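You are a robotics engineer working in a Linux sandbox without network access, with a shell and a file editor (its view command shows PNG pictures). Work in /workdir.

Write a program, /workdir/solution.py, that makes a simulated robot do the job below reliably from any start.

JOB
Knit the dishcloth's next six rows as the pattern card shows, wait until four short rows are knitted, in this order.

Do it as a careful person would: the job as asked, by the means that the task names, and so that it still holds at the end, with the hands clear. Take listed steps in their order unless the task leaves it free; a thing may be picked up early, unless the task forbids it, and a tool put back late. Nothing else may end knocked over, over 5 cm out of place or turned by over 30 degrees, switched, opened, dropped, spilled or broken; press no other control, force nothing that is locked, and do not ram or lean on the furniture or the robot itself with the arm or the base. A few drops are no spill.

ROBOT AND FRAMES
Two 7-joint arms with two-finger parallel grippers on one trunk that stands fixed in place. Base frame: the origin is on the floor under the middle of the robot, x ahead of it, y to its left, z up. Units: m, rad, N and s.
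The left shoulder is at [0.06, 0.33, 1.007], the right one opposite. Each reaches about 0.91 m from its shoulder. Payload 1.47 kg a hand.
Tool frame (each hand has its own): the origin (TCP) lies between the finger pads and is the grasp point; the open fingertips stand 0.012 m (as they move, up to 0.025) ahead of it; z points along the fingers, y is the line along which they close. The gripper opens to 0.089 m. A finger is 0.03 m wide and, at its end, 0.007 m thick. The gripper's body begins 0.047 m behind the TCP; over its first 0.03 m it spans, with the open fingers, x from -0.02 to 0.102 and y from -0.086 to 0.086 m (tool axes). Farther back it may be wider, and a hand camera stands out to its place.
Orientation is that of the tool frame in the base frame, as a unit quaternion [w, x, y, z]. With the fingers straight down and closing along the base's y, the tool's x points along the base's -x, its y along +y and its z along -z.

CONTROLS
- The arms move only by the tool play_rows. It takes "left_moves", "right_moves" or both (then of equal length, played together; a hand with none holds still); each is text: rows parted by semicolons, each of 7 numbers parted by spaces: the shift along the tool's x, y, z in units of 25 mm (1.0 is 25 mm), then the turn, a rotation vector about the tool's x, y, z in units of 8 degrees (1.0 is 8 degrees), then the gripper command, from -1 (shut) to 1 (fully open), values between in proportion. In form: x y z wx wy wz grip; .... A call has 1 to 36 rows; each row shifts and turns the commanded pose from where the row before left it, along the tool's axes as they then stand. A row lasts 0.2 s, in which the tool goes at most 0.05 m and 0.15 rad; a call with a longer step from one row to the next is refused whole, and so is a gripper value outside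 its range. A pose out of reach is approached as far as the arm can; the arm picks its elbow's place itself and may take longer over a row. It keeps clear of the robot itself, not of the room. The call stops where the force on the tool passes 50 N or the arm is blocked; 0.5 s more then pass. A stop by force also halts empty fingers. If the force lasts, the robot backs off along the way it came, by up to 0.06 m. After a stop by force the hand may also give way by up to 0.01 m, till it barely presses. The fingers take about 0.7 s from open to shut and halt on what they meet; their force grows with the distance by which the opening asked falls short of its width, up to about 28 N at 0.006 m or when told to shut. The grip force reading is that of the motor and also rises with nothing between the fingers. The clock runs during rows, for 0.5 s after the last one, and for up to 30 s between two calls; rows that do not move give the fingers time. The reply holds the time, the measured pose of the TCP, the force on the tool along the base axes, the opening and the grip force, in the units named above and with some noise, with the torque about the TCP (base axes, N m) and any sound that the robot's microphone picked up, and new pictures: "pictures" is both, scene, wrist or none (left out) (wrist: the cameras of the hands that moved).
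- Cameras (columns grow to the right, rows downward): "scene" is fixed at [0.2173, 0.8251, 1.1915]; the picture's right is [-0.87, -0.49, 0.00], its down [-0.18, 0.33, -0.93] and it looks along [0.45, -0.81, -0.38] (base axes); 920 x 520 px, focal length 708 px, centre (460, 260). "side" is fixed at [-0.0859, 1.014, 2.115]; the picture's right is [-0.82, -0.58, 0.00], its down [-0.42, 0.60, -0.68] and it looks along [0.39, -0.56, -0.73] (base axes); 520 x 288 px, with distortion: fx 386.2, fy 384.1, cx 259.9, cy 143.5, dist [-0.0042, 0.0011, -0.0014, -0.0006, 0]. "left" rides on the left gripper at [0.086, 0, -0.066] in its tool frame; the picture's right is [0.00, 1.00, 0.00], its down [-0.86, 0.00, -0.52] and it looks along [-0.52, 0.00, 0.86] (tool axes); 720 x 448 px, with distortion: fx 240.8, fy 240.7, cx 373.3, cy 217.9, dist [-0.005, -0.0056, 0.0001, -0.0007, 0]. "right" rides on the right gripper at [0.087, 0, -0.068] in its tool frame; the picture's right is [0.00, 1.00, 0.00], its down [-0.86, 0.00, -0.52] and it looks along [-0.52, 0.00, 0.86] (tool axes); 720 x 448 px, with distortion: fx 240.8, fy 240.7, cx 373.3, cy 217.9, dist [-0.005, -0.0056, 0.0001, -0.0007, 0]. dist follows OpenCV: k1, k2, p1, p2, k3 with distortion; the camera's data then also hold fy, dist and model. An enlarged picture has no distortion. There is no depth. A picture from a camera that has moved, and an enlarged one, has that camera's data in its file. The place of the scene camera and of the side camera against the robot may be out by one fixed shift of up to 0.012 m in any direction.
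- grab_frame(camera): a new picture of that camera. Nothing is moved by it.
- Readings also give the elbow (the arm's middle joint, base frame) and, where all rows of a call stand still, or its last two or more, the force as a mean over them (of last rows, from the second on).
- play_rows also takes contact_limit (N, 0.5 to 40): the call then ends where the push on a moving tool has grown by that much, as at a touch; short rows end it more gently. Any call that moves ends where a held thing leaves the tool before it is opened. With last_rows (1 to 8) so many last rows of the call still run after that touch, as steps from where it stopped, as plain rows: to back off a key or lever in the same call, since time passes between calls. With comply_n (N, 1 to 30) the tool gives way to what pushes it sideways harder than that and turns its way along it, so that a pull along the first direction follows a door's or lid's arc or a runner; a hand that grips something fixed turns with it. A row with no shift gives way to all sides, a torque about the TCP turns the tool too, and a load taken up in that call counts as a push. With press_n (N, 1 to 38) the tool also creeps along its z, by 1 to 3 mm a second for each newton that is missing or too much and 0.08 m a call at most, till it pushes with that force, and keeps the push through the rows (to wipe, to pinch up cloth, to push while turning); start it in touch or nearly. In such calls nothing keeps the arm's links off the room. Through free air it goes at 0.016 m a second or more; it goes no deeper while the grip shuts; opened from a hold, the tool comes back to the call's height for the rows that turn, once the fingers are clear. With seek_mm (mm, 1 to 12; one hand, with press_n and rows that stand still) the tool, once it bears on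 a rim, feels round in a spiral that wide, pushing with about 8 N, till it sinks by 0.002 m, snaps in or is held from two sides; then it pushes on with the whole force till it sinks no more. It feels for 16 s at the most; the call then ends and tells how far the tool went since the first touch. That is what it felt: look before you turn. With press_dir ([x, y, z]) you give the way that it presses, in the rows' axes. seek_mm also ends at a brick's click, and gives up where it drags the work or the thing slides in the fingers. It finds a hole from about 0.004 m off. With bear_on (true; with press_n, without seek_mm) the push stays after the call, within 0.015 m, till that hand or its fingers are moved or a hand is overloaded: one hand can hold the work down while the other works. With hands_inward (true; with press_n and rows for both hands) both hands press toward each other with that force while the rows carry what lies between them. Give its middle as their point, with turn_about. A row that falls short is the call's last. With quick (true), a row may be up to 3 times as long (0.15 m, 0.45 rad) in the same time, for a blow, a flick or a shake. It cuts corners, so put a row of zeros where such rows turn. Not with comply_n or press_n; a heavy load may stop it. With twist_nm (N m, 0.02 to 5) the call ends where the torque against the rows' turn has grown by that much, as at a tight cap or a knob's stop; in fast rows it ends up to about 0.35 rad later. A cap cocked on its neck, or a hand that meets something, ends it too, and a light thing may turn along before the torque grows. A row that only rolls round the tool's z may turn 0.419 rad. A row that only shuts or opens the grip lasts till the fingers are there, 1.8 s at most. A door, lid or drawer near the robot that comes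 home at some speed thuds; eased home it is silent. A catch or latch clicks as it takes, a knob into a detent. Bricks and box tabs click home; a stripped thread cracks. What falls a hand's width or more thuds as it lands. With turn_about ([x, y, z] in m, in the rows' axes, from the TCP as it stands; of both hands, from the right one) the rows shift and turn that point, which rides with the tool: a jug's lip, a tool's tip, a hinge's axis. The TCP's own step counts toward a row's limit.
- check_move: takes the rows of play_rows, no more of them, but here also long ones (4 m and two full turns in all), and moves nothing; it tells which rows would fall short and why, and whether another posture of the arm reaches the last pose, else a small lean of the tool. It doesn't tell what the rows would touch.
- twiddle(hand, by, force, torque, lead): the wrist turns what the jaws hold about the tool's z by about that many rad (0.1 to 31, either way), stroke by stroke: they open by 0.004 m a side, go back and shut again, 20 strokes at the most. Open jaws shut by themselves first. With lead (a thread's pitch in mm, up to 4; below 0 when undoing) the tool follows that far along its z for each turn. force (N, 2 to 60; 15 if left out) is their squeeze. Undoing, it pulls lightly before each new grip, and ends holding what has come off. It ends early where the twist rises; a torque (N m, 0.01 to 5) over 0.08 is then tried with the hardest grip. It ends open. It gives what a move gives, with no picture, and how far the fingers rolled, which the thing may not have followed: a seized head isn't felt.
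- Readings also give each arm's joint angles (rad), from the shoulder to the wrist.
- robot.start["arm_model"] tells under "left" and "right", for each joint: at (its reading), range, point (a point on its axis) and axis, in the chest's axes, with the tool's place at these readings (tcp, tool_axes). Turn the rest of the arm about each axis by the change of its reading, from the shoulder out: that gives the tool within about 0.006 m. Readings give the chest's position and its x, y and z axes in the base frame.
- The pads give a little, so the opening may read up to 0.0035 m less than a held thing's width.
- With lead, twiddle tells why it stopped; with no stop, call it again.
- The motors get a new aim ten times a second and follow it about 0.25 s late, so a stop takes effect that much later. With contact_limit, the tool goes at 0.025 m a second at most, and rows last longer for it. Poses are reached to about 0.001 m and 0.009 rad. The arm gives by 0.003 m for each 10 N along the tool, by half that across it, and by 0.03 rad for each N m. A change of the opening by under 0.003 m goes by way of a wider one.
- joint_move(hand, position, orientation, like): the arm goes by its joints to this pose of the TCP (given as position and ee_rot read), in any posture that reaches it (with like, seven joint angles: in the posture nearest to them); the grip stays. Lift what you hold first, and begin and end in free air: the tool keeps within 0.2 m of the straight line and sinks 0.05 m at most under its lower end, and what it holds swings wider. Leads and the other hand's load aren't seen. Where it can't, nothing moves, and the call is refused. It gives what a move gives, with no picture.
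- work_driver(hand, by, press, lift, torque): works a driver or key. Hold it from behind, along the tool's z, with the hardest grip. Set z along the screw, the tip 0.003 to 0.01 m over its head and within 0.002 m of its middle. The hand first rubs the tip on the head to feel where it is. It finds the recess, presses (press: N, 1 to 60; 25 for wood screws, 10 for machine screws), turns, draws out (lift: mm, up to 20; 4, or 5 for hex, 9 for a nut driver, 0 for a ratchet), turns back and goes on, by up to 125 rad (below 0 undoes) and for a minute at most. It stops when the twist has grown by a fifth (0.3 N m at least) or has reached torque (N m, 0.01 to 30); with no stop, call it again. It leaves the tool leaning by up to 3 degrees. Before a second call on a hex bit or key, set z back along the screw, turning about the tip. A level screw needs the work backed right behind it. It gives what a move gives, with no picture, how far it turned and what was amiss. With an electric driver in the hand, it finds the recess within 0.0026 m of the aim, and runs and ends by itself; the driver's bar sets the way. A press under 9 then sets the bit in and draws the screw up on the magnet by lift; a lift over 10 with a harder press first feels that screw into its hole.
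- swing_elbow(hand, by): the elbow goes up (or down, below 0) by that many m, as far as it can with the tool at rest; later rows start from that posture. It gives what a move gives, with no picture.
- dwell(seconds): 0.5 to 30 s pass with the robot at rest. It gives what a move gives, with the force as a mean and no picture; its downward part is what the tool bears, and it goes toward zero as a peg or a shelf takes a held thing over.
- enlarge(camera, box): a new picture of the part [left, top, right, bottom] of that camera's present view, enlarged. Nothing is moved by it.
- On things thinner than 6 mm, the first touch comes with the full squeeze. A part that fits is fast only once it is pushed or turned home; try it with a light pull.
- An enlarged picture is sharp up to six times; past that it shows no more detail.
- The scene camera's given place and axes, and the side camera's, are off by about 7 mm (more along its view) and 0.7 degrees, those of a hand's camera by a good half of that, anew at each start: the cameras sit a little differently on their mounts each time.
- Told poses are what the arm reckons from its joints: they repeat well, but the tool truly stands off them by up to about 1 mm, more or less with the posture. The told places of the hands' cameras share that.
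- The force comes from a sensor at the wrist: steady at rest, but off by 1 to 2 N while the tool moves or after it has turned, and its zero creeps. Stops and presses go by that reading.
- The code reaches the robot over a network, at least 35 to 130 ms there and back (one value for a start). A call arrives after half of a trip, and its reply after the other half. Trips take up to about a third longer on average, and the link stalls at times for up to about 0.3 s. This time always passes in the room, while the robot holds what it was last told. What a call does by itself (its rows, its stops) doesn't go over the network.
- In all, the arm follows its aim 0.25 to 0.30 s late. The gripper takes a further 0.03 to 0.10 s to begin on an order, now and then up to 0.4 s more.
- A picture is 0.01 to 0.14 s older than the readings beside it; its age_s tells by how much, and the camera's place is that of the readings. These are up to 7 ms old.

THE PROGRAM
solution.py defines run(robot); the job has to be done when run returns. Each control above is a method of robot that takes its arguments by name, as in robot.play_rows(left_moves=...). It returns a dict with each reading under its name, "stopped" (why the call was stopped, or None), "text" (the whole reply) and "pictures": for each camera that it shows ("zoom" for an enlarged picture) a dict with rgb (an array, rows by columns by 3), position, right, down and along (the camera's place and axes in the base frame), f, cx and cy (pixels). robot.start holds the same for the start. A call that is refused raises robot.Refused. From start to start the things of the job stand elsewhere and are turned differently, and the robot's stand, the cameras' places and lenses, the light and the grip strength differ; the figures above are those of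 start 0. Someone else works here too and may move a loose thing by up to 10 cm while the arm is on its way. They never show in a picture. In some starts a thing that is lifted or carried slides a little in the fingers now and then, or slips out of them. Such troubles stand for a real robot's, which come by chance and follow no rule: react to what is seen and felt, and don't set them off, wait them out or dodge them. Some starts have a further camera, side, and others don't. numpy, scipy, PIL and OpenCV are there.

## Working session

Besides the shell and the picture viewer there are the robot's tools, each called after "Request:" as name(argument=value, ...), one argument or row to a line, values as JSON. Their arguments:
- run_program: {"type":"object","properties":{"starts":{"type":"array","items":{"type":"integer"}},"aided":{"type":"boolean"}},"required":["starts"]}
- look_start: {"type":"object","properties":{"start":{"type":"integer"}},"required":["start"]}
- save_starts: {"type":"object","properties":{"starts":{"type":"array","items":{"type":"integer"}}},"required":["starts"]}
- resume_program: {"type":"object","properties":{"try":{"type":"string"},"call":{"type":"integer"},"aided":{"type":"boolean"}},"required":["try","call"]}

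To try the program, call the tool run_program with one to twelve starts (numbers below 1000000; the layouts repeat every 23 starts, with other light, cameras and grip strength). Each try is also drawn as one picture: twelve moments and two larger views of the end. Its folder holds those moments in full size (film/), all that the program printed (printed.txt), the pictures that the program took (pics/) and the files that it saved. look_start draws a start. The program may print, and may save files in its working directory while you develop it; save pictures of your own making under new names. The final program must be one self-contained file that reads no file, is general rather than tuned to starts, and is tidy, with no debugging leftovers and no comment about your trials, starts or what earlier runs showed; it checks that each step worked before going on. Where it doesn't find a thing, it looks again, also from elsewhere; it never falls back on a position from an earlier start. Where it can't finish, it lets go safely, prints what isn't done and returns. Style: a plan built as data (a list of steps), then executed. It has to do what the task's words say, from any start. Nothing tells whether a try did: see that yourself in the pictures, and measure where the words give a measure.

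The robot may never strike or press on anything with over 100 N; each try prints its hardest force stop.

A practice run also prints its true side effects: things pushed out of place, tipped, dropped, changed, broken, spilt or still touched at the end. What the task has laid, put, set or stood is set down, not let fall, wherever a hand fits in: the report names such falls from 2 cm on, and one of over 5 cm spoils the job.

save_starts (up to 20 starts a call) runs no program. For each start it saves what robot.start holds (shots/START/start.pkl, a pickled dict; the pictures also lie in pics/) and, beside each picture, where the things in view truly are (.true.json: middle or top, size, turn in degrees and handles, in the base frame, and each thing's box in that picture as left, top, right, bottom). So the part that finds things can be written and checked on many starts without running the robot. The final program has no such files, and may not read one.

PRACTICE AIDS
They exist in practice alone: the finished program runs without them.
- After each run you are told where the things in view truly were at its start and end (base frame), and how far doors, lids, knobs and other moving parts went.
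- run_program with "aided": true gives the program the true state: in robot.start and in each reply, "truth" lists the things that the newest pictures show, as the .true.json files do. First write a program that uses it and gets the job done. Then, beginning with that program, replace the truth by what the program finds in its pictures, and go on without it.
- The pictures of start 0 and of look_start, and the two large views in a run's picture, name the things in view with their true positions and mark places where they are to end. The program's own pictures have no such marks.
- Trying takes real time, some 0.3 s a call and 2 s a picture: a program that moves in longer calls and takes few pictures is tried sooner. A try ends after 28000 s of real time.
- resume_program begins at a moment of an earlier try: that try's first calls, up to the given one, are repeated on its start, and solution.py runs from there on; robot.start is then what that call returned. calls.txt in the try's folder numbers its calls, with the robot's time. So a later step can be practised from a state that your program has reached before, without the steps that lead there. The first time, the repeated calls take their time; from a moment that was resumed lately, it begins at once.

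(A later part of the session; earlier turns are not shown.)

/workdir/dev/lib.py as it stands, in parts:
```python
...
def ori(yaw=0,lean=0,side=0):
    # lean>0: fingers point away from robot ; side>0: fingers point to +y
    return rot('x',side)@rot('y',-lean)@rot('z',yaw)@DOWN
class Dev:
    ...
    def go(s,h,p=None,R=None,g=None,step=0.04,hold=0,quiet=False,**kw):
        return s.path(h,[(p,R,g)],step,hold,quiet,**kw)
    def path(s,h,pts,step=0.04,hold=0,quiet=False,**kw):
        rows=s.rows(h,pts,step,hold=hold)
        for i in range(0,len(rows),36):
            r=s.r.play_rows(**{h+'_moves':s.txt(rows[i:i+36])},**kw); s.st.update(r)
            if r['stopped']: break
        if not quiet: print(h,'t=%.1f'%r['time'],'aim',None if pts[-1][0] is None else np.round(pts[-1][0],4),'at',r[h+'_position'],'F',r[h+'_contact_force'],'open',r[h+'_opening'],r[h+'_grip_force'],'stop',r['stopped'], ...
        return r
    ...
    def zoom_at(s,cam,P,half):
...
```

```bash
cd /workdir; cut -c1-400 runs/003_start3/printed.txt | head -40; ls runs/003_start3/pics/*.png
cat > dev/mont.py <<'EOF'
import sys
from PIL import Image
out=sys.argv[1]; cols=int(sys.argv[2]); fs=sys.argv[3:]
ims=[Image.open(f).convert('RGB') for f in fs]
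w=max(i.width for i in ims); h=max(i.height for i in ims)
W=Image.new('RGB',(w*cols,h*((len(ims)+cols-1)//cols)))
for k,i in enumerate(ims): W.paste(i,((k%cols)*w,(k//cols)*h))
W.save(out)
EOF
cd runs/003_start3/pics; python3 /workdir/dev/mont.py /workdir/pics/a.png 2 $(ls *.png | grep -v ^000 | head -7);  python3 /workdir/dev/mont.py /workdir/pics/b.png 2 $(ls *.png | grep -v ^000 | tail -n +8 | grep -v scene)
```

```text
right t=1.0 aim [ 0.505 -0.17   0.98 ] at [0.5056, -0.1705, 0.9799] F [0.3, -0.2, -0.2] open 0.0888 0.0 stop None []
time: 1.0
left_position: [0.4356, 0.1546, 1.0294]
left_ee_rot: [-0.001, 0.0, 1.0, 0.0]
left_contact_force: [-0.2, 0.0, 0.0]
left_ft_torque: [-0.01, -0.05, 0.0]
left_opening: 0.0888
left_grip_force: 0.0
left_joint angles: [0.696, -0.222, -0.236, 2.087, -0.054, 1.272, -2.658]
left_elbow: [0.0569, 0.349, 1.3039]
right_position: [0.5056, -0.1705, 0.9799]
right_ee_rot: [-0.002, 0.001, 1.0, -0.001]
right_contact_force: [0.3, -0.2, -0.2]
right_ft_torque: [0.01, 0.02, 0.0]
right_opening: 0.0888
right_grip_force: 0.0
right_joint angles: [2.012, -0.347, -1.525, 1.981, -0.372, 1.206, -2.508]
right_elbow: [0.1489, -0.396, 1.283]
right joints allow a turn about the tool's z of: [6.283, -1.047]
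chest position: [0.0001, -0.0001, 1.007]
chest axes: [[1.0, 0.0, -0.0001], [0.0, 1.0, 0.0], [0.0001, 0.0, 1.0]]
right t=2.5 aim [ 0.595 -0.15   0.9  ] at [0.5949, -0.1483, 0.9001] F [0.3, 0.2, 0.4] open 0.0888 0.0 stop None []
  truth: []
right t=4.4 aim [ 0.475 -0.27   0.98 ] at [0.4742, -0.2703, 0.9798] F [0.5, 0.5, -0.1] open 0.0888 0.1 stop None []
left t=6.6 aim [0.465 0.03  0.95 ] at [0.4652, 0.0307, 0.9501] F [0.1, 0.1, -0.2] open 0.0888 0.0 stop None []
left t=9.1 aim [0.505 0.01  0.88 ] at [0.5055, 0.0101, 0.8804] F [0.2, 0.7, 0.4] open 0.0888 0.0 stop None []
  truth: [('tenth left latch', 112.0), ('eleventh left latch', 120.0), ('ninth left latch', 127.0), ('eighth left latch', 125.0), ('twelfth left latch', 124.0), ('seventh left latch', 128.0), ('thirteenth left latch', 121.0), ('sixth left latch', 126.0), ('fourteenth left latch', 118.0), ('fifth left latch', 124.0), ('fourth left latch', 127.0), ('third left latch', 122.0), ('second left latch', 1
left t=10.6 aim [0.505 0.01  0.88 ] at [0.5047, 0.0092, 0.8804] F [-0.1, 0.7, 0.5] open 0.0 22.9 stop None []
  truth: [('tenth left latch', 112.0), ('eleventh left latch', 120.0), ('ninth left latch', 127.0), ('eighth left latch', 125.0), ('twelfth left latch', 124.0), ('seventh left latch', 128.0), ('thirteenth left latch', 121.0), ('sixth left latch', 126.0), ('fourteenth left latch', 118.0), ('fifth left latch', 124.0), ('fourth left latch', 127.0), ('third left latch', 122.0), ('second left latch', 1
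left t=14.6 aim [0.485 0.01  0.9  ] at [0.4845, 0.0105, 0.9001] F [-0.6, -6.0, 0.4] open 0.0 22.0 stop None []
  truth: [('tenth left latch', 112.0), ('eleventh left latch', 120.0), ('ninth left latch', 127.0), ('eighth left latch', 125.0), ('twelfth left latch', 124.0), ('thirteenth left latch', 121.0), ('seventh left latch', 128.0), ('fourteenth left latch', 118.0), ('sixth left latch', 126.0), ('fifth left latch', 124.0), ('fourth left latch', 127.0), ('third left latch', 122.0), ('second left latch', 1
left t=16.3 aim None at [0.4845, 0.0105, 0.9001] F [-0.5, -6.0, 0.5] open 0.0267 0.0 stop None []
time: 16.3
left_position: [0.4845, 0.0105, 0.9001]
left_ee_rot: [-0.001, 0.707, -0.707, 0.001]
left_contact_force: [-0.5, -6.0, 0.5]
left_mean force: [-0.49, -5.8, 0.38]
left_ft_torque: [0.88, -0.11, 0.0]
left_opening: 0.0267
left_grip_force: 0.0
runs/003_start3/pics/000_left.png
runs/003_start3/pics/000_right.png
runs/003_start3/pics/000_scene.png
runs/003_start3/pics/000_side.png
runs/003_start3/pics/002_right.png
runs/003_start3/pics/003_zoom.png
runs/003_start3/pics/007_left.png
runs/003_start3/pics/008_zoom.png
runs/003_start3/pics/009_zoom.png
runs/003_start3/pics/010_left.png
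runs/003_start3/pics/011_zoom.png
runs/003_start3/pics/012_zoom.png
runs/003_start3/pics/013_zoom.png
runs/003_start3/pics/014_left.png
runs/003_start3/pics/014_scene.png
runs/003_start3/pics/015_zoom.png
runs/003_start3/pics/016_zoom.png
runs/003_start3/pics/018_zoom.png
```

View /workdir/pics/a.png

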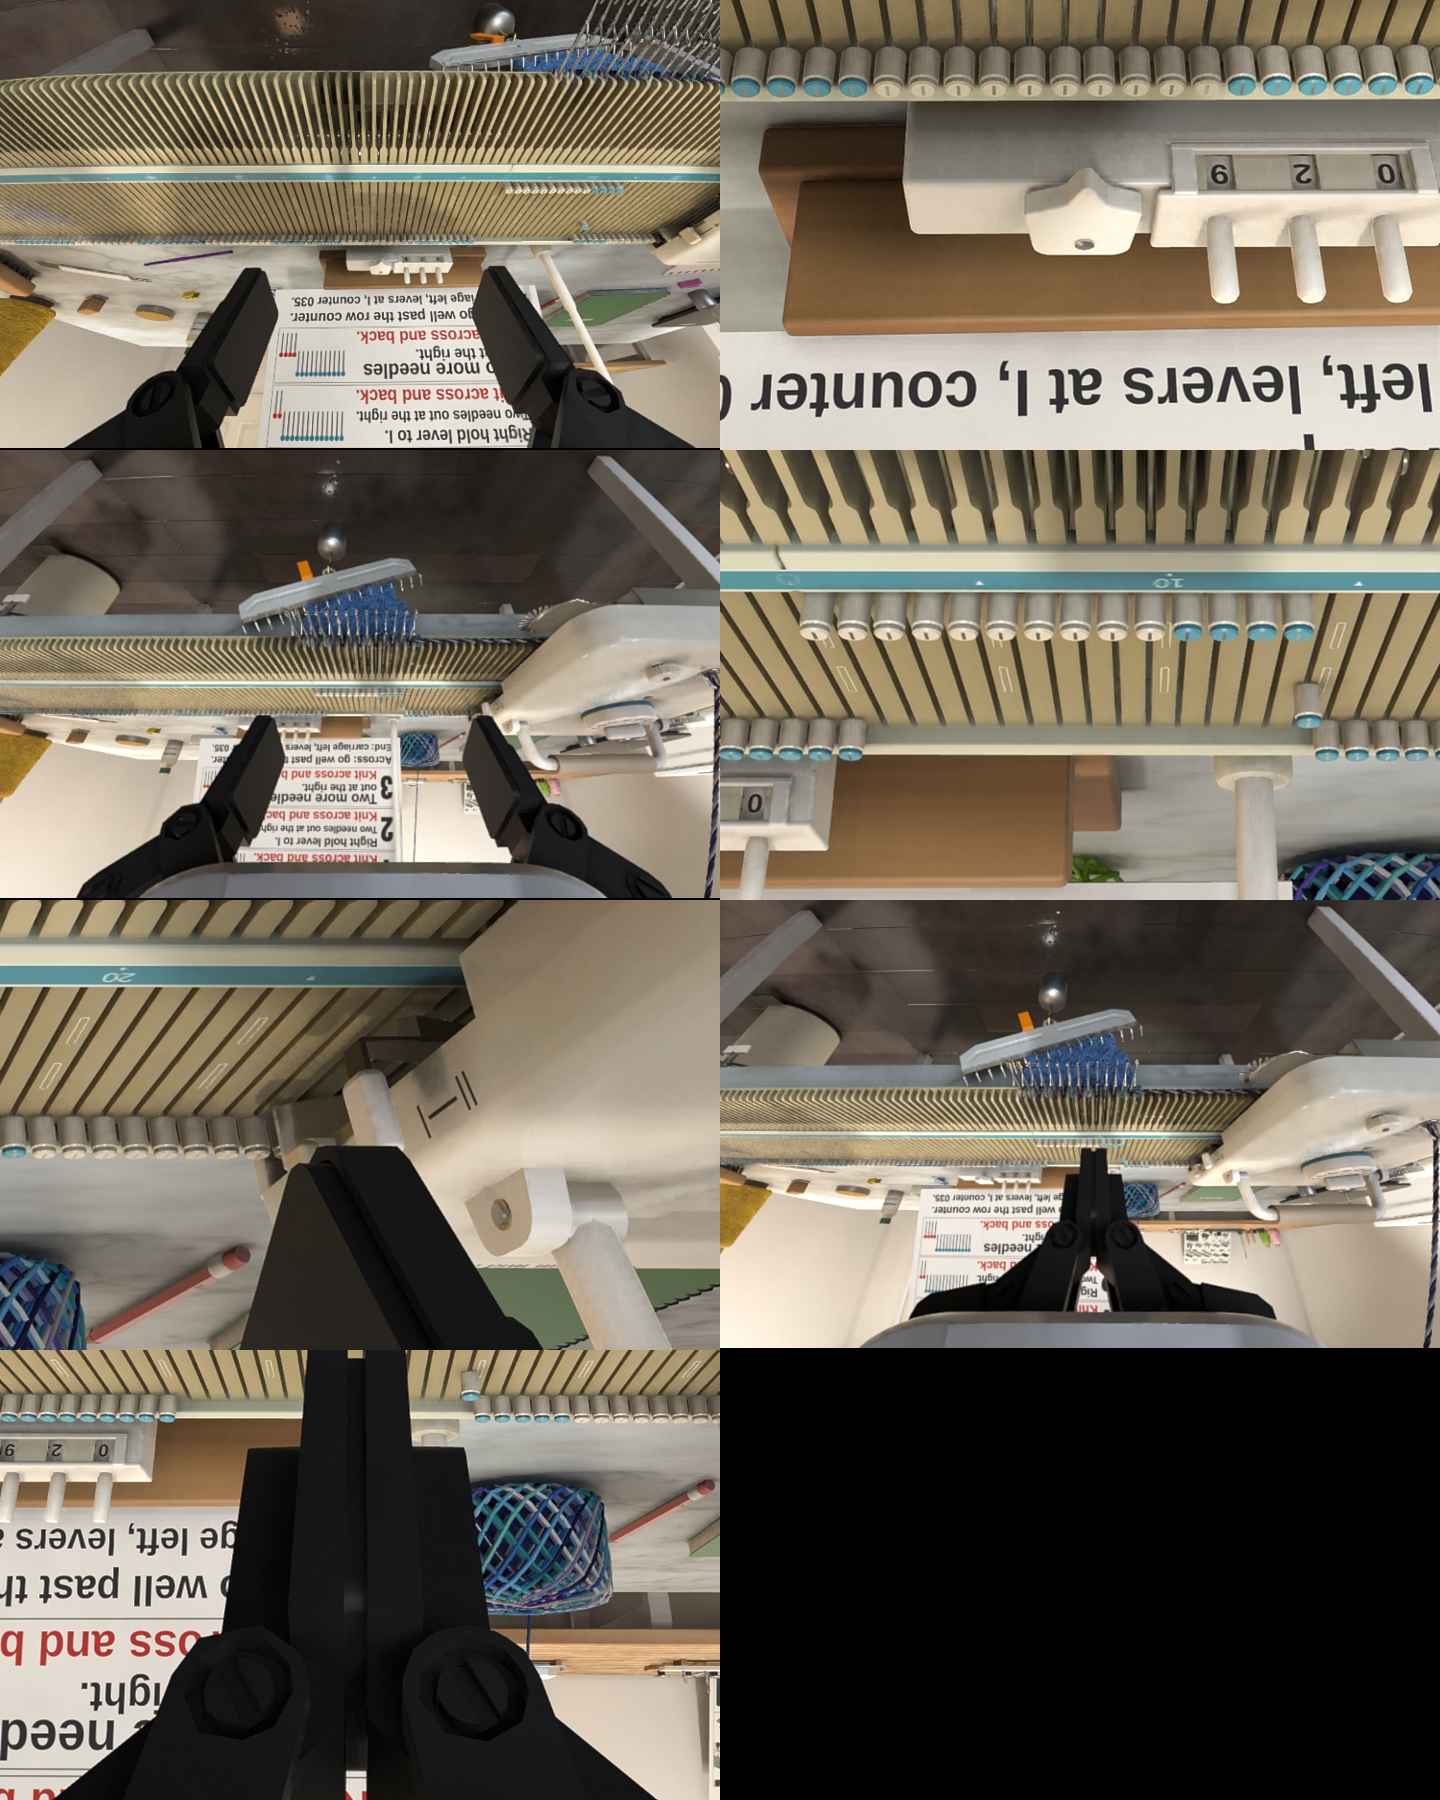

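View /workdir/pics/b.png

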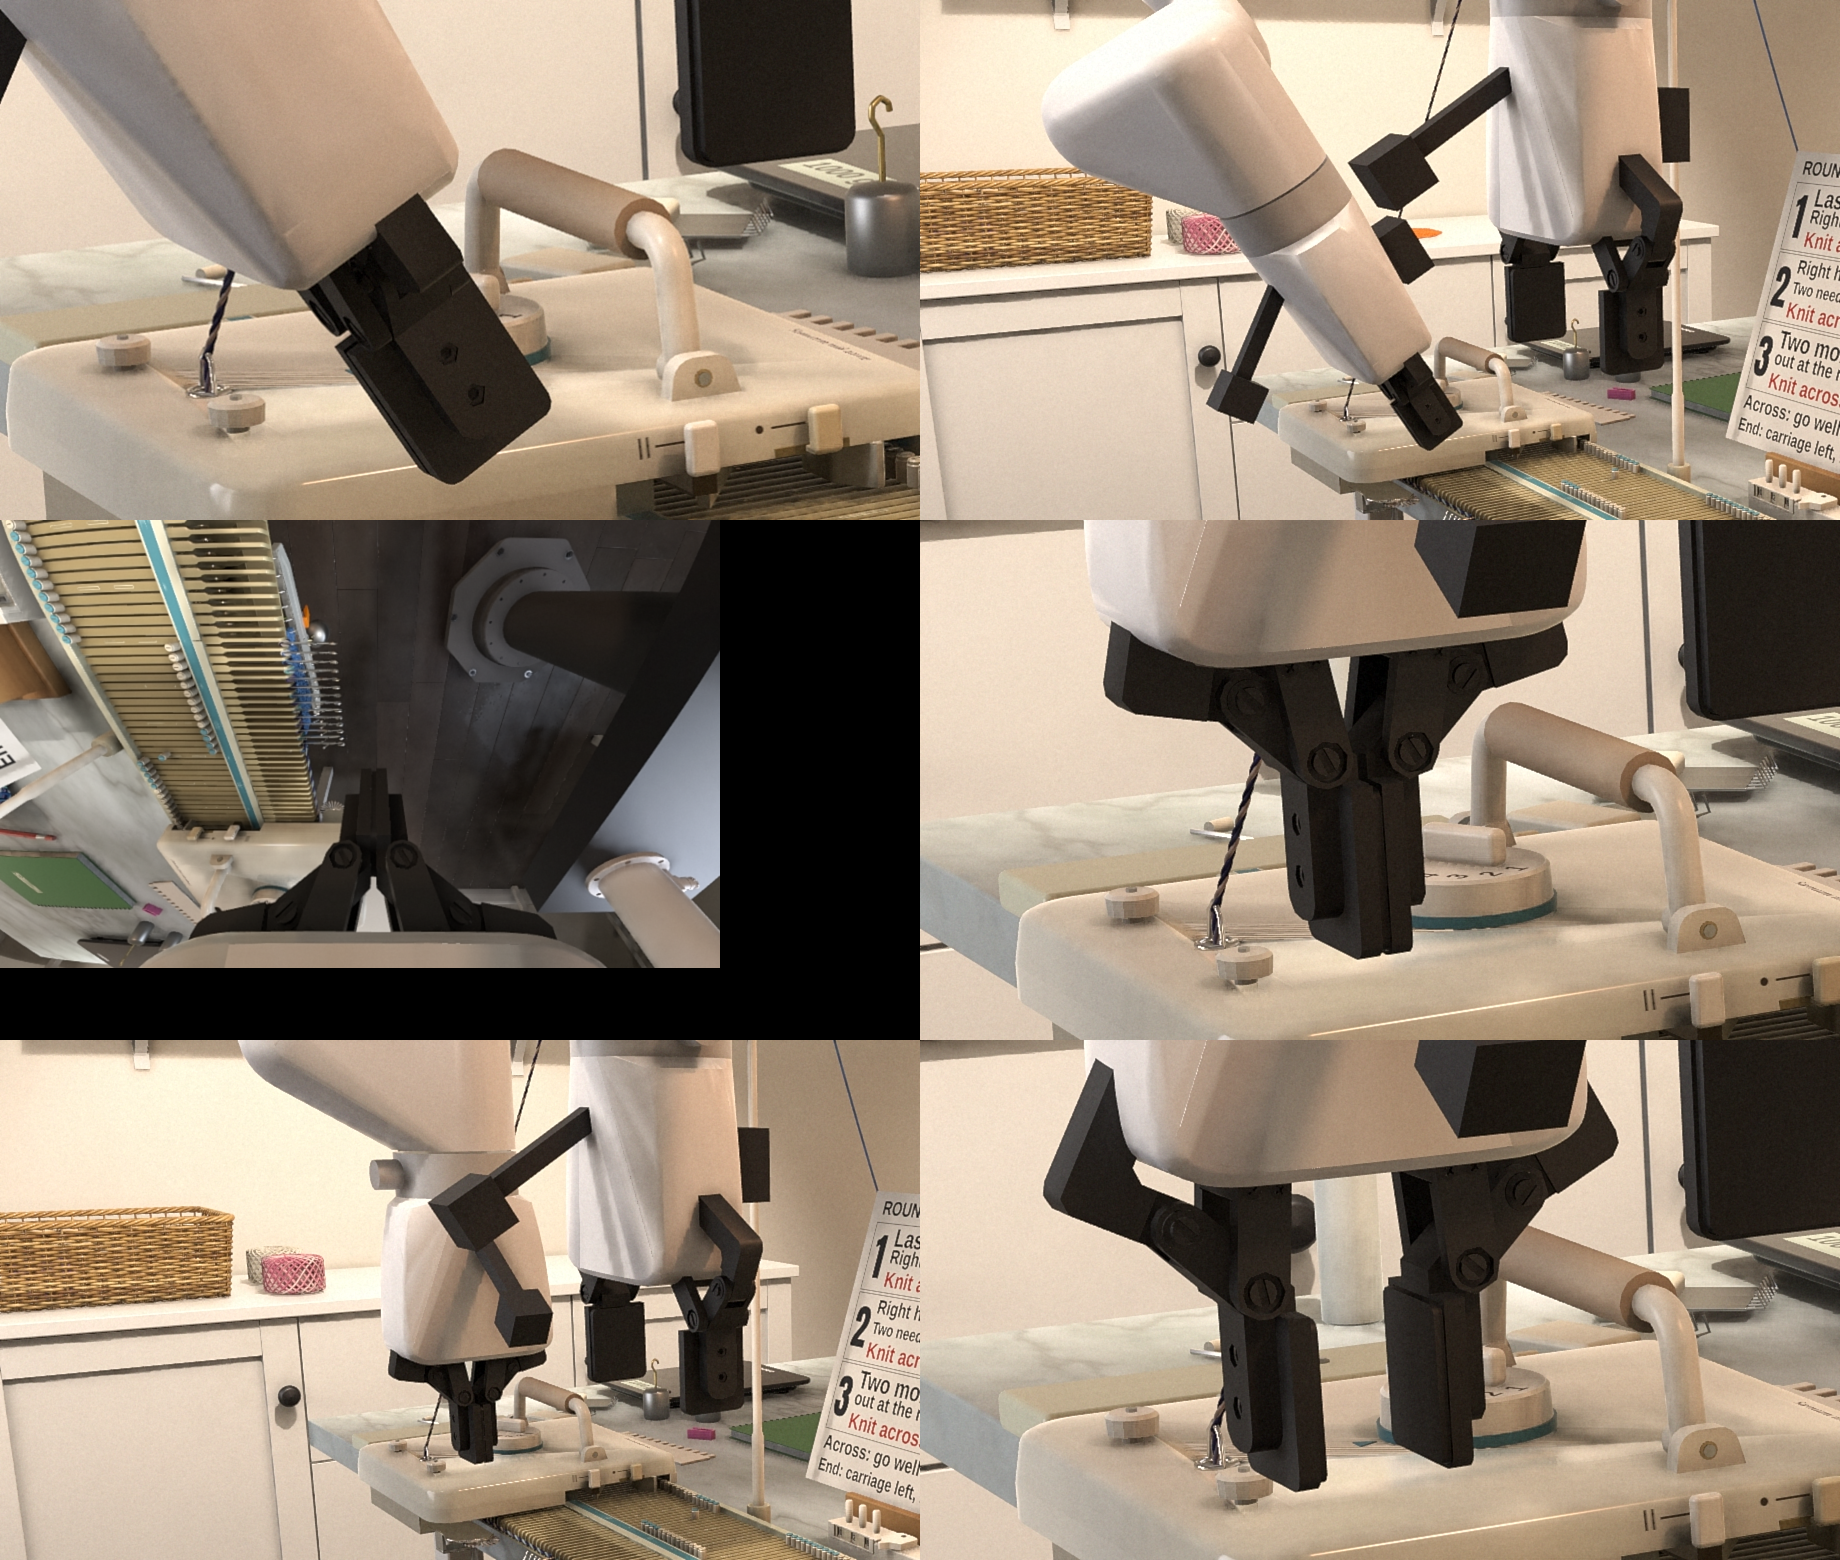

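```bash
cd /workdir; cat > dev/e2.py <<'EOF'
def run(robot):
    d=Dev(robot)
    M=np.array([0.625,-0.05,0])
    def T(r,h): print('    tq',r[h+'_ft_torque'],r[h+'_joint angles'])
    d.go('left',M+[-0.25,0.35,1.0],ori())
    for yaw in (30,60,90,120,0,-20):
        T(d.go('left',None,ori(yaw),hold=2),'left')
    d.go('right',M+[-0.22,-0.2,1.0],ori())
    for yaw in (-30,-60,-90,0,30):
        T(d.go('right',None,ori(yaw),hold=2),'right')
    for p,o in [([-0.04,0.0,0.90],(0,0)),([0.0,0.0,0.88],(0,15)),([-0.04,0.02,0.88],(0,30)),([-0.03,0.0,0.90],(40,0)),([-0.03,0.02,0.90],(90,0,20)),([-0.03,0.08,0.88],(90,0,30)),([-0.04,0.0,0.90],(0,0))]:
        r=d.go('right',M+p,ori(*o),hold=2,pictures='wrist',contact_limit=None) if False else d.go('right',M+p,ori(*o),hold=2,pictures='wrist')
        T(r,'right')
        d.zoom_at('right',M+[0.035,0.06,0.80],0.12)
        if o[0]==90: d.zoom_at('right',M+[0.02,0.17,0.82],0.07)
    d.go('right',M+[-0.2,-0.25,1.0],ori())
    d.go('left',M+[-0.2,0.2,0.95],ori())
    for p,o in [([-0.17,0.2,0.95],(0,0)),([-0.17,0.36,0.95],(0,0)),([-0.17,0.3,0.88],(0,45))]:
        r=d.go('left',M+p,ori(*o),hold=2,pictures='wrist')
        d.zoom_at('left',M+[-0.02,0.24,0.81],0.2)
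EOF
cat dev/lib.py dev/e2.py > solution.py
```

```text
(no output)
```

Request:
run_program(
  starts=[3],
  aided=true,
)

```text
start 3: the program ran to its end; ended at 52 s after 37 calls; force stops 0; side effects: none; picture: runs/004_start3/film.png
truly, at the start (base frame, m): knitting machine middle [0.625, -0.05, 0.736], turned -90.0 degrees; stitch dial middle [0.601, 0.226, 0.834], turned to 120.0 degrees (shut 0.0, open 240.0); carriage handle middle [0.637, 0.226, 0.861], turned to 0.0 degrees (shut 0.0, open 80.0); carriage middle [0.594, 0.226, 0.813], slid to -0.276 (shut -0.44, open 0.44); twenty-fourth right needle middle [0.656, -0.203, 0.795], slid to 0.0 (shut 0.0, open 0.07); twenty-fifth right needle middle [0.656, -0.209, 0.795], slid to 0.0 (shut 0.0, open 0.07); twenty-third right needle middle [0.656, -0.196, 0.795], slid to 0.0 (shut 0.0, open 0.07); twenty-sixth right needle middle [0.656, -0.216, 0.795], slid to 0.0 (shut 0.0, open 0.07); twenty-second right needle middle [0.656, -0.19, 0.795], slid to 0.0 (shut 0.0, open 0.07); twenty-seventh right needle middle [0.656, -0.222, 0.795], slid to 0.0 (shut 0.0, open 0.07); twenty-first right needle middle [0.656, -0.183, 0.795], slid to 0.0 (shut 0.0, open 0.07); twenty-eighth right needle middle [0.656, -0.229, 0.795], slid to 0.0 (shut 0.0, open 0.07); twentieth right needle middle [0.656, -0.177, 0.795], slid to 0.0 (shut 0.0, open 0.07); twenty-ninth right needle middle [0.656, -0.235, 0.795], slid to 0.0 (shut 0.0, open 0.07); nineteenth right needle middle [0.656, -0.17, 0.795], slid to 0.0 (shut 0.0, open 0.07); thirtieth right needle middle [0.656, -0.242, 0.795], slid to 0.0 (shut 0.0, open 0.07)
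truly, at the end (base frame, m): knitting machine middle [0.625, -0.05, 0.736], turned -90.0 degrees; stitch dial middle [0.601, 0.226, 0.834], turned to 120.0 degrees (shut 0.0, open 240.0); carriage middle [0.594, 0.226, 0.813], slid to -0.276 (shut -0.44, open 0.44); carriage handle middle [0.637, 0.226, 0.861], turned to 0.0 degrees (shut 0.0, open 80.0); left hold lever middle [0.637, 0.304, 0.805], slid to 0.0 (shut 0.0, open 0.013); right hold lever middle [0.637, 0.147, 0.805], slid to 0.0 (shut 0.0, open 0.013); left slip lever middle [0.663, 0.324, 0.816], slid to 0.0 (shut 0.0, open 0.013); sixty-third left needle middle [0.656, 0.356, 0.795], slid to 0.0 (shut 0.0, open 0.07); sixty-fourth left needle middle [0.656, 0.363, 0.795], slid to 0.0 (shut 0.0, open 0.07); sixty-fifth left needle middle [0.656, 0.369, 0.795], slid to 0.0 (shut 0.0, open 0.07); right slip lever middle [0.663, 0.127, 0.816], slid to 0.0 (shut 0.0, open 0.013); sixty-sixth left needle middle [0.656, 0.376, 0.795], slid to 0.0 (shut 0.0, open 0.07); sixty-seventh left needle middle [0.656, 0.382, 0.795], slid to 0.0 (shut 0.0, open 0.07); sixty-eighth left needle middle [0.656, 0.389, 0.795], slid to 0.0 (shut 0.0, open 0.07); sixty-ninth left needle middle [0.656, 0.395, 0.795], slid to 0.0 (shut 0.0, open 0.07); fourteenth left needle middle [0.586, 0.038, 0.795], slid to 0.0695 (shut 0.0, open 0.07)
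truly, parts that move: stitch dial turns from 0 (shut) to 240 (open) degrees: 120 at the start, 120 to 120 on the way, 120 at the end; carriage handle turns from 0 (shut) to 80 (open) degrees: 0 at the start, 0 to 0 on the way, 0 at the end; carriage slides from -440 (shut) to 440 (open) mm: -276 at the start, -276 to -276 on the way, -276 at the end; twenty-fourth right needle slides from 0 (shut) to 70 (open) mm: 0 at the start, 0 to 0 on the way, 0 at the end; twenty-fifth right needle slides from 0 (shut) to 70 (open) mm: 0 at the start, 0 to 0 on the way, 0 at the end; twenty-third right needle slides from 0 (shut) to 70 (open) mm: 0 at the start, 0 to 0 on the way, 0 at the end; twenty-sixth right needle slides from 0 (shut) to 70 (open) mm: 0 at the start, 0 to 0 on the way, 0 at the end; twenty-second right needle slides from 0 (shut) to 70 (open) mm: 0 at the start, 0 to 0 on the way, 0 at the end
8, -0.407, 1.297, -1.497]
right t=22.7 aim None at [0.4054, -0.2496, 1.0001] F [-0.1, 0.4, -1.1] open 0.0888 0.1 stop None []
    tq [-0.06, -0.01, 0.0] [1.033, -0.545, -0.67, 2.334, -0.344, 1.271, -1.028]
right t=26.3 aim None at [0.4054, -0.2497, 1.0002] F [-0.2, 0.4, 0.0] open 0.0888 0.0 stop None []
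    tq [-0.06, -0.03, 0.01] [1.379, -0.744, -0.895, 2.307, -0.565, 1.391, -2.388]
right t=28.3 aim None at [0.4051, -0.2498, 1.0003] F [-0.1, 0.2, 0.2] open 0.0888 0.0 stop None []
    tq [-0.03, -0.01, 0.0] [1.492, -0.85, -0.944, 2.297, -0.656, 1.461, -2.834]
right t=30.9 aim [ 0.585 -0.05   0.9  ] at [0.5847, -0.05, 0.8984] F [0.1, 0.0, -0.2] open 0.0888 0.1 stop None []
    tq [0.0, 0.0, -0.01] [2.871, -0.757, -2.091, 1.557, -0.691, 1.239, -2.243]
right t=32.4 aim [ 0.625 -0.05   0.88 ] at [0.6255, -0.0502, 0.8806] F [0.3, 0.3, -0.1] open 0.0888 0.1 stop None []
    tq [-0.04, 0.04, -0.01] [2.871, -0.71, -2.178, 1.684, -0.892, 0.942, -2.119]
right t=34.0 aim [ 0.585 -0.03   0.88 ] at [0.5842, -0.0302, 0.8798] F [0.5, 0.1, -0.2] open 0.0888 0.1 stop None []
    tq [0.0, 0.04, -0.01] [2.805, -0.576, -2.11, 1.974, -1.279, 0.761, -1.689]
right t=36.5 aim [ 0.595 -0.05   0.9  ] at [0.5958, -0.0502, 0.8999] F [0.1, 0.2, -0.1] open 0.0888 0.0 stop None []
    tq [-0.03, 0.02, -0.01] [2.824, -0.908, -1.93, 1.48, -0.855, 1.354, -2.889]
right t=38.1 aim [ 0.595 -0.03   0.9  ] at [0.596, -0.0423, 0.8998] F [0.3, 0.0, 0.0] open 0.0888 0.1 stop None []
    tq [-0.01, 0.04, 0.0] [2.7, -1.522, -1.293, 1.557, -1.492, 1.705, -3.067]
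right t=39.0 aim [0.595 0.03  0.88 ] at [0.595, -0.041, 0.8996] F [0.1, 0.8, 0.7] open 0.0888 0.1 stop None []
    tq [-0.11, 0.02, -0.01] [2.719, -1.583, -1.234, 1.56, -1.557, 1.763, -3.061]
right t=41.9 aim [ 0.585 -0.05   0.9  ] at [0.5847, -0.0498, 0.8999] F [-0.3, 0.0, -0.3] open 0.0888 0.1 stop None []
    tq [0.0, -0.05, 0.0] [2.782, -1.501, -1.276, 1.494, -1.522, 1.869, -1.988]
right t=44.2 aim [ 0.425 -0.3    1.   ] at [0.4259, -0.3003, 0.9993] F [0.0, 0.7, -0.3] open 0.0888 0.1 stop None []
left t=46.0 aim [0.425 0.15  0.95 ] at [0.4247, 0.1501, 0.9495] F [-0.1, 0.1, -0.3] open 0.0888 0.1 stop None []
left t=47.2 aim [0.455 0.15  0.95 ] at [0.4553, 0.1498, 0.9501] F [-0.1, -0.1, -0.2] open 0.0888 0.0 stop None []
left t=49.3 aim [0.455 0.31  0.95 ] at [0.4552, 0.31, 0.9498] F [-0.1, -0.3, 0.2] open 0.0888 0.0 stop None []
left t=52.1 aim [0.455 0.25  0.88 ] at [0.4552, 0.2507, 0.8801] F [-0.3, 1.0, 1.0] open 0.0888 0.1 stop None []
```

```bash
cd /workdir; cut -c1-200 runs/004_start3/printed.txt | head -20; cd runs/004_start3/pics; ls *zoom.png | tr '\n' ' '; python3 /workdir/dev/mont.py /workdir/pics/a.png 3 *zoom.png; python3 -c "
from PIL import Image
i=Image.open('/workdir/pics/a.png'); i.resize((1800,1500)).save('/workdir/pics/a.png')"
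```

```text
left t=1.8 aim [0.375 0.3   1.   ] at [0.3749, 0.3007, 0.9997] F [0.0, -0.3, 0.2] open 0.0888 0.1 stop None []
left t=3.8 aim None at [0.3753, 0.3003, 1.0001] F [-0.2, -2.4, 0.2] open 0.0888 0.1 stop None []
    tq [0.36, -0.04, 0.0] [0.431, -0.574, -0.278, 2.447, -0.157, 1.257, -2.372]
left t=5.8 aim None at [0.3749, 0.3003, 1.0004] F [-0.3, -4.0, 0.4] open 0.0888 0.0 stop None []
    tq [0.58, -0.08, -0.01] [0.319, -0.562, -0.187, 2.449, -0.103, 1.25, -1.902]
left t=7.8 aim None at [0.3748, 0.3006, 1.0003] F [-0.6, -5.8, 0.2] open 0.0888 0.0 stop None []
    tq [0.86, -0.12, 0.0] [0.209, -0.557, -0.094, 2.452, -0.056, 1.243, -1.421]
left t=9.8 aim None at [0.3748, 0.3007, 1.0002] F [-0.8, -7.5, 0.4] open 0.0888 0.0 stop None []
    tq [1.1, -0.16, 0.01] [0.101, -0.552, -0.005, 2.45, -0.007, 1.243, -0.946]
left t=14.1 aim None at [0.3747, 0.2999, 1.0005] F [0.0, 0.1, 0.1] open 0.0888 0.0 stop None []
    tq [-0.02, -0.01, 0.02] [0.569, -0.606, -0.389, 2.447, -0.222, 1.269, -2.833]
left t=15.7 aim None at [0.3751, 0.3005, 1.0004] F [0.2, 1.5, -0.2] open 0.0888 0.0 stop None []
    tq [-0.22, 0.03, -0.02] [0.794, -0.668, -0.559, 2.436, -0.349, 1.309, -3.061]
right t=16.7 aim [ 0.405 -0.25   1.   ] at [0.4044, -0.2497, 0.9996] F [-0.2, 0.1, -0.1] open 0.0888 0.0 stop None []
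right t=18.7 aim None at [0.4051, -0.2493, 1.0001] F [-0.2, 0.2, -0.4] open 0.0888 0.0 stop None []
    tq [-0.03, -0.03, 0.01] [1.272, -0.668, -0.833, 2.32, -0.492, 1.339, -1.936]
right t=20.7 aim None at [0.4048, -0.2496, 1.0004] F [-0.3, 0.4, -0.8] open 0.0888 0.0 stop None []
    tq [-0.07, -0.04, 0.0] [1.14, -0.595, -0.745, 2.328, -0.407, 1.297, -1.497]
right t=22.7 aim None at [0.4054, -0.2496, 1.0001] F [-0.1, 0.4, -1.1] open 0.0888 0.1 stop None []
    tq [-0.06, -0.01, 0.0] [1.033, -0.545, -0.67, 2.334, -0.344, 1.271, -1.028]
019_zoom.png 022_zoom.png 024_zoom.png 026_zoom.png 029_zoom.png 030_zoom.png 032_zoom.png 033_zoom.png 035_zoom.png 040_zoom.png 043_zoom.png 045_zoom.png 
```

View /workdir/pics/a.png

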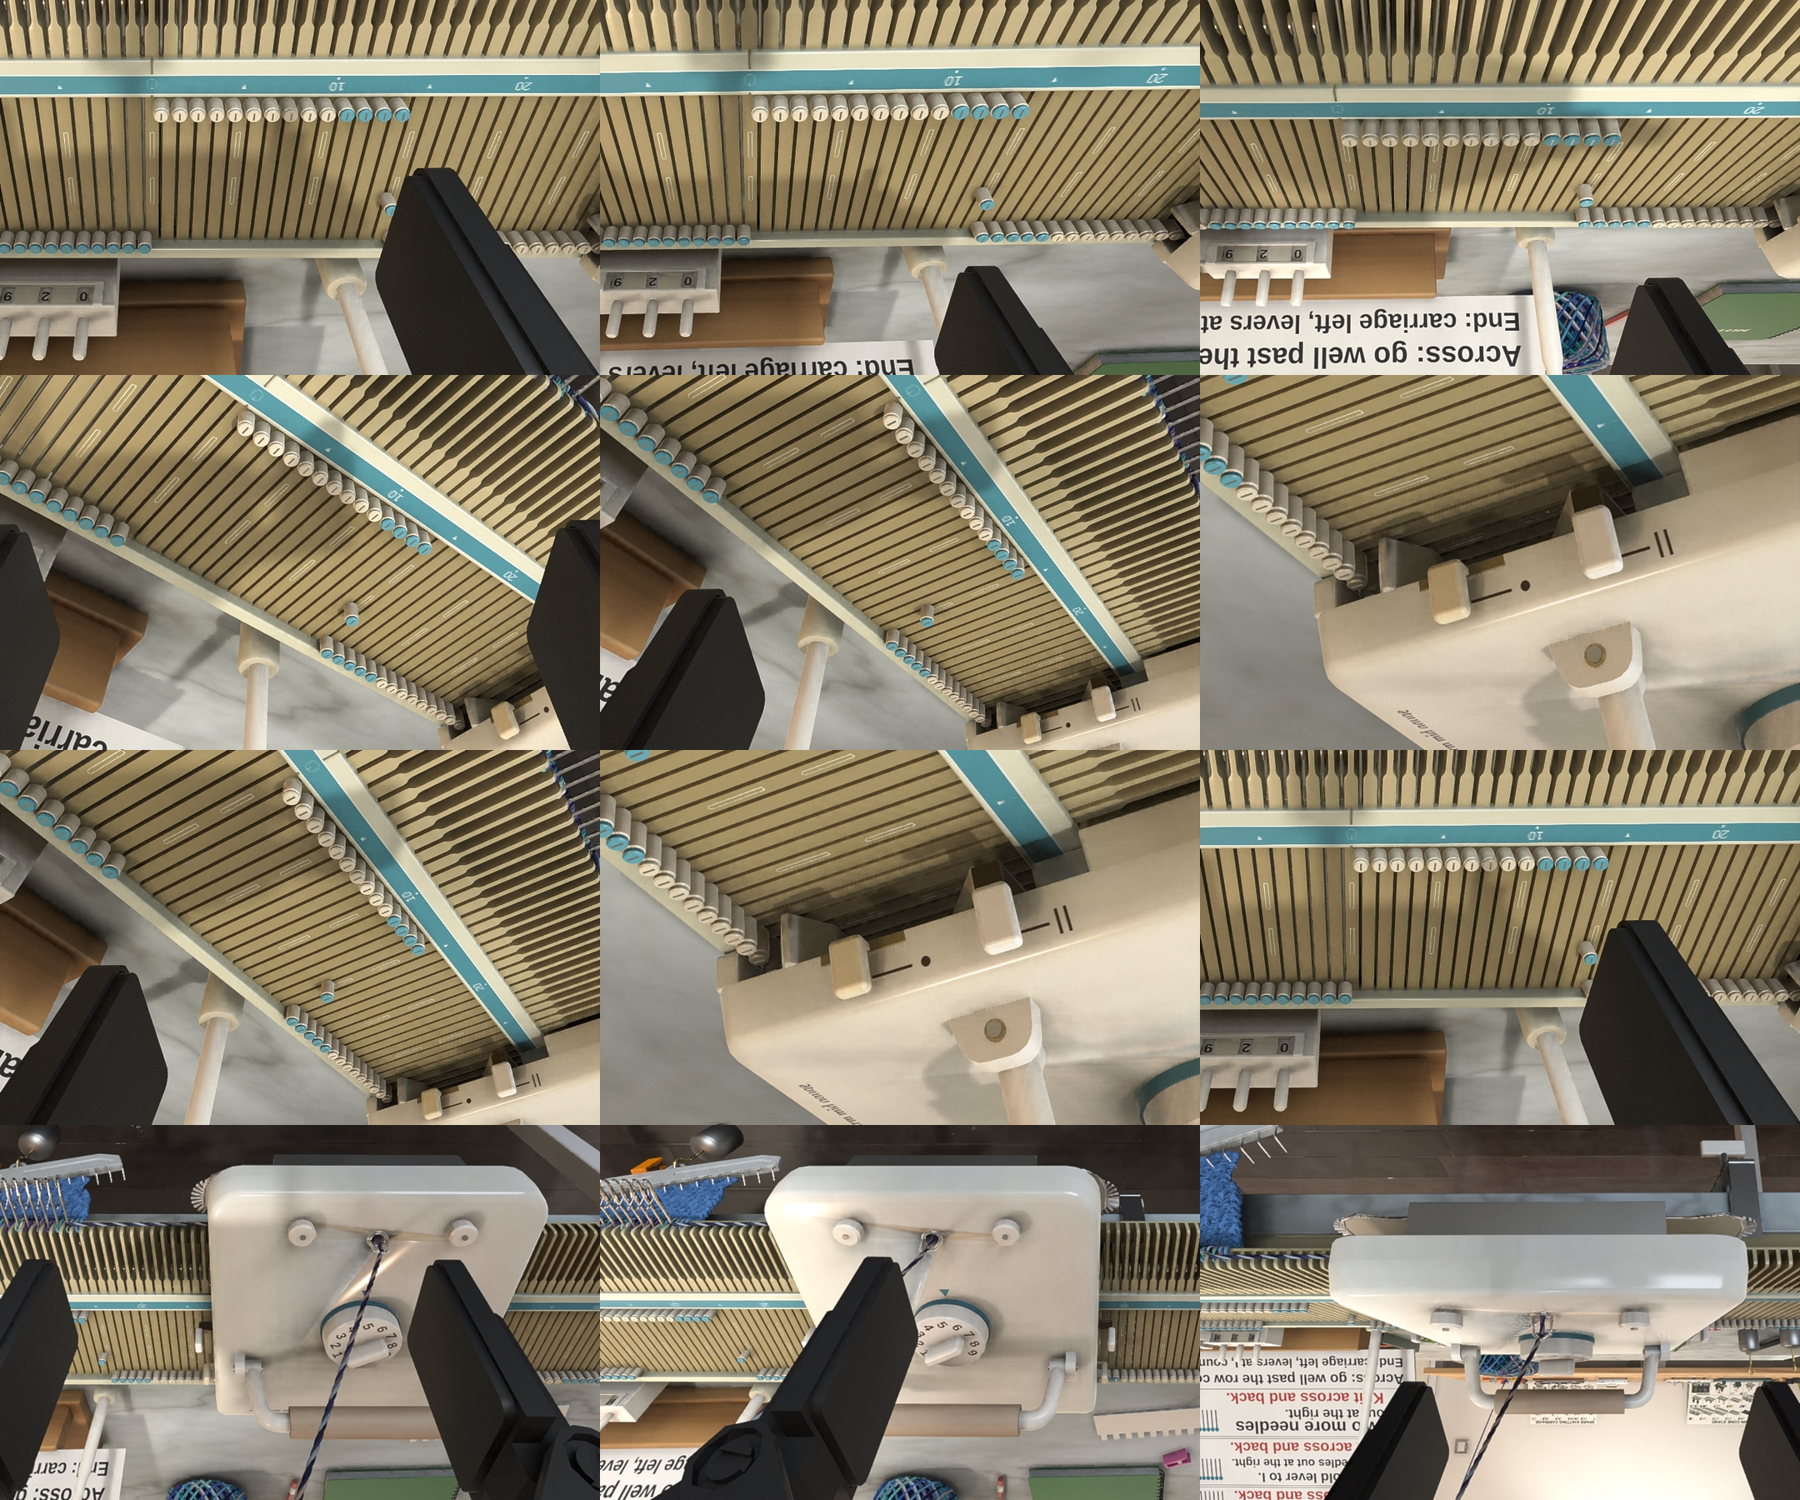

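```bash
cd /workdir; cat > dev/geo.py <<'EOF'
import numpy as np, json, cv2
from scipy.spatial.transform import Rotation as Rot
from scipy.optimize import least_squares
from scipy import ndimage as ndi
def load(path):
    c=json.load(open(path+'.json')); c['rgb']=cv2.imread(path+'.png')[:,:,::-1].copy()
    for k in('position','right','down','along'): c[k]=np.array(c[k])
    return c
def axes(c):
    A=np.array([c['right'],c['down'],c['along']]).T
    u,_,vt=np.linalg.svd(A); return u@vt
def corr(c,e):
    A=axes(c); d=dict(c); d['position']=c['position']+A@e[:3]; A=A@Rot.from_rotvec(e[3:]).as_matrix()
    d['right'],d['down'],d['along']=A.T; return d
def proj(c,P):
    v=(np.asarray(P)-c['position'])@axes(c)
    return np.stack([c['cx']+c['f']*v[...,0]/v[...,2],c['cy']+c.get('fy',c['f'])*v[...,1]/v[...,2]],-1)
def ray(c,uv):
    uv=np.asarray(uv,float)
    d=np.stack([(uv[...,0]-c['cx'])/c['f'],(uv[...,1]-c['cy'])/c.get('fy',c['f']),np.ones(uv.shape[:-1])],-1)@axes(c).T
    return d/np.linalg.norm(d,axis=-1,keepdims=True)
def onplane(c,uv,k,val):
    d=ray(c,uv); return c['position']+d*((val-c['position'][k])/d[...,k])[...,None]
def tri(obs):
    A=np.zeros((3,3)); b=np.zeros(3)
    for c,uv in obs:
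        d=ray(c,uv); M=np.eye(3)-np.outer(d,d); A+=M; b+=M@c['position']
    P=np.linalg.solve(A,b); return P,[round(float(np.linalg.norm(proj(c,P)-uv)),1) for c,uv in obs]
def teal(rgb):
    f=cv2.GaussianBlur(rgb.astype(np.float32),(0,0),0.8)
    return (np.minimum(f[...,1],f[...,2])-f[...,0])/(f.max(-1)+10)
def blobs(c):
    m=(teal(c['rgb'])>0.12).astype(np.uint8); m=cv2.morphologyEx(m,cv2.MORPH_CLOSE,np.ones((2,2)),anchor=(0,0)) if False else m
    m=ndi.binary_fill_holes(m).astype(np.uint8)
    n,l,s,ce=cv2.connectedComponentsWithStats(m)
    return np.array([ce[i] for i in range(1,n) if 25<s[i,4]<900])
def rect(c,O,U,V,ur,vr,res,grid=10):
    us=np.arange(ur[0],ur[1],res); vs=np.arange(vr[0],vr[1],res)
    P=np.array(O)+us[None,:,None]*1e-3*np.array(U)+vs[:,None,None]*1e-3*np.array(V)
    uv=proj(c,P).astype(np.float32)
    im=cv2.remap(c['rgb'],uv[...,0],uv[...,1],cv2.INTER_CUBIC)[:,:,::-1].copy()
    o=im.copy()
    for u in range(int(np.ceil(ur[0]/grid))*grid,int(ur[1]),grid):
        x=int(round((u-ur[0])/res)); cv2.line(o,(x,0),(x,len(vs)),(0,0,255),1)
    for v in range(int(np.ceil(vr[0]/grid))*grid,int(vr[1]),grid):
        y=int(round((v-vr[0])/res)); cv2.line(o,(0,y),(len(us),y),(0,0,255),1)
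    im=cv2.addWeighted(im,0.7,o,0.3,0)
    for u in range(int(np.ceil(ur[0]/grid))*grid,int(ur[1]),grid):
        cv2.putText(im,str(u),(int((u-ur[0])/res)+2,12),0,0.4,(0,255,255),1)
    for v in range(int(np.ceil(vr[0]/grid))*grid,int(vr[1]),grid):
        cv2.putText(im,str(v),(2,int((v-vr[0])/res)-2),0,0.4,(0,255,255),1)
    return im
EOF
cat > dev/fit1.py <<'EOF'
import sys; sys.path.insert(0,'dev')
from geo import *
cs=[load('runs/004_start3/pics/%03d_zoom'%i) for i in (19,22,24,26,29,32,35)]
def model(p):
    xa,ym,z,B=p[:4]; P=[]
    for n in range(-9,1): P.append([xa,ym+(n-.5)*.0065,z])
    for n in range(11,15): P.append([xa-.0695,ym+(n-.5)*.0065,z])
    P.append([xa-B,ym+14.5*.0065,z])
    for n in range(16,21): P.append([xa,ym+(n-.5)*.0065,z])
    return np.array(P)
b0=blobs(cs[0]); b3=blobs(cs[3])
P,e=tri([(cs[0],np.array([390*1.2,210*1.2])),(cs[3],np.array([352*1.2,(620-375)*1.2]))]); print(P,e)
p=np.r_[P[0]+.02,P[1]-14.5*.0065,P[2],.02,np.zeros(6)]
bl=[blobs(c) for c in cs]
for it,th in enumerate((10,8,5,3,2)):
    obs=[]
    for k,c in enumerate(cs):
        uv=proj(corr(c,p[4:]),model(p))
        for j,u in enumerate(uv):
            d=np.linalg.norm(bl[k]-u,axis=1)
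            if d.min()<th: obs.append((k,j,bl[k][d.argmin()]))
    def res(p):
        M=model(p); cc=[corr(c,p[4:]) for c in cs]
        return np.r_[np.concatenate([proj(cc[k],M[j])-u for k,j,u in obs]),p[4:7]/.01,p[7:]/.02]
    r=least_squares(res,p,loss='soft_l1',x_scale=1e-3); p=r.x; print(len(obs),np.round(p*1000,2),np.sqrt(np.mean(r.fun**2)))
np.save('dev/r3.npy',p)
cc=[corr(c,p[4:]) for c in cs]
O=[0.625,-0.05,p[2]]
a=rect(cc[1],O,[0,1,0],[1,0,0],(-40,200),(-30,100),0.15)
b=rect(cc[5],O,[0,1,0],[1,0,0],(-40,200),(-30,100),0.15)
cv2.imwrite('pics/a.png',np.vstack([a,b]))
EOF
python3 dev/fit1.py
```

```text
[0.67170711 0.04882685 0.80030017] [1.3, 1.2]
87 [ 6.9606e+02 -4.8580e+01  8.0505e+02  2.1570e+01 -4.5200e+00  9.3600e+00
 -4.4000e-01  2.1660e+01  6.3400e+00  8.4300e+00] 2.549195657994211
94 [ 6.9673e+02 -4.8640e+01  8.0575e+02  2.1700e+01 -4.6500e+00  1.0310e+01
 -4.8000e-01  2.1730e+01  5.7500e+00  8.6000e+00] 2.0416098412737913
85 [ 6.9693e+02 -4.8630e+01  8.0617e+02  2.1800e+01 -4.7800e+00  1.0650e+01
 -5.5000e-01  2.1380e+01  5.8900e+00  8.1800e+00] 1.7325832837424957
61 [ 6.9712e+02 -4.8570e+01  8.0683e+02  2.2050e+01 -5.7200e+00  1.0570e+01
 -6.6000e-01  1.8680e+01  9.3600e+00  6.5800e+00] 1.064269759820185
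52 [ 6.9719e+02 -4.8500e+01  8.0706e+02  2.2110e+01 -6.7700e+00  1.0330e+01
 -4.9000e-01  1.6690e+01  1.3410e+01  5.1300e+00] 0.7821071711501445
```

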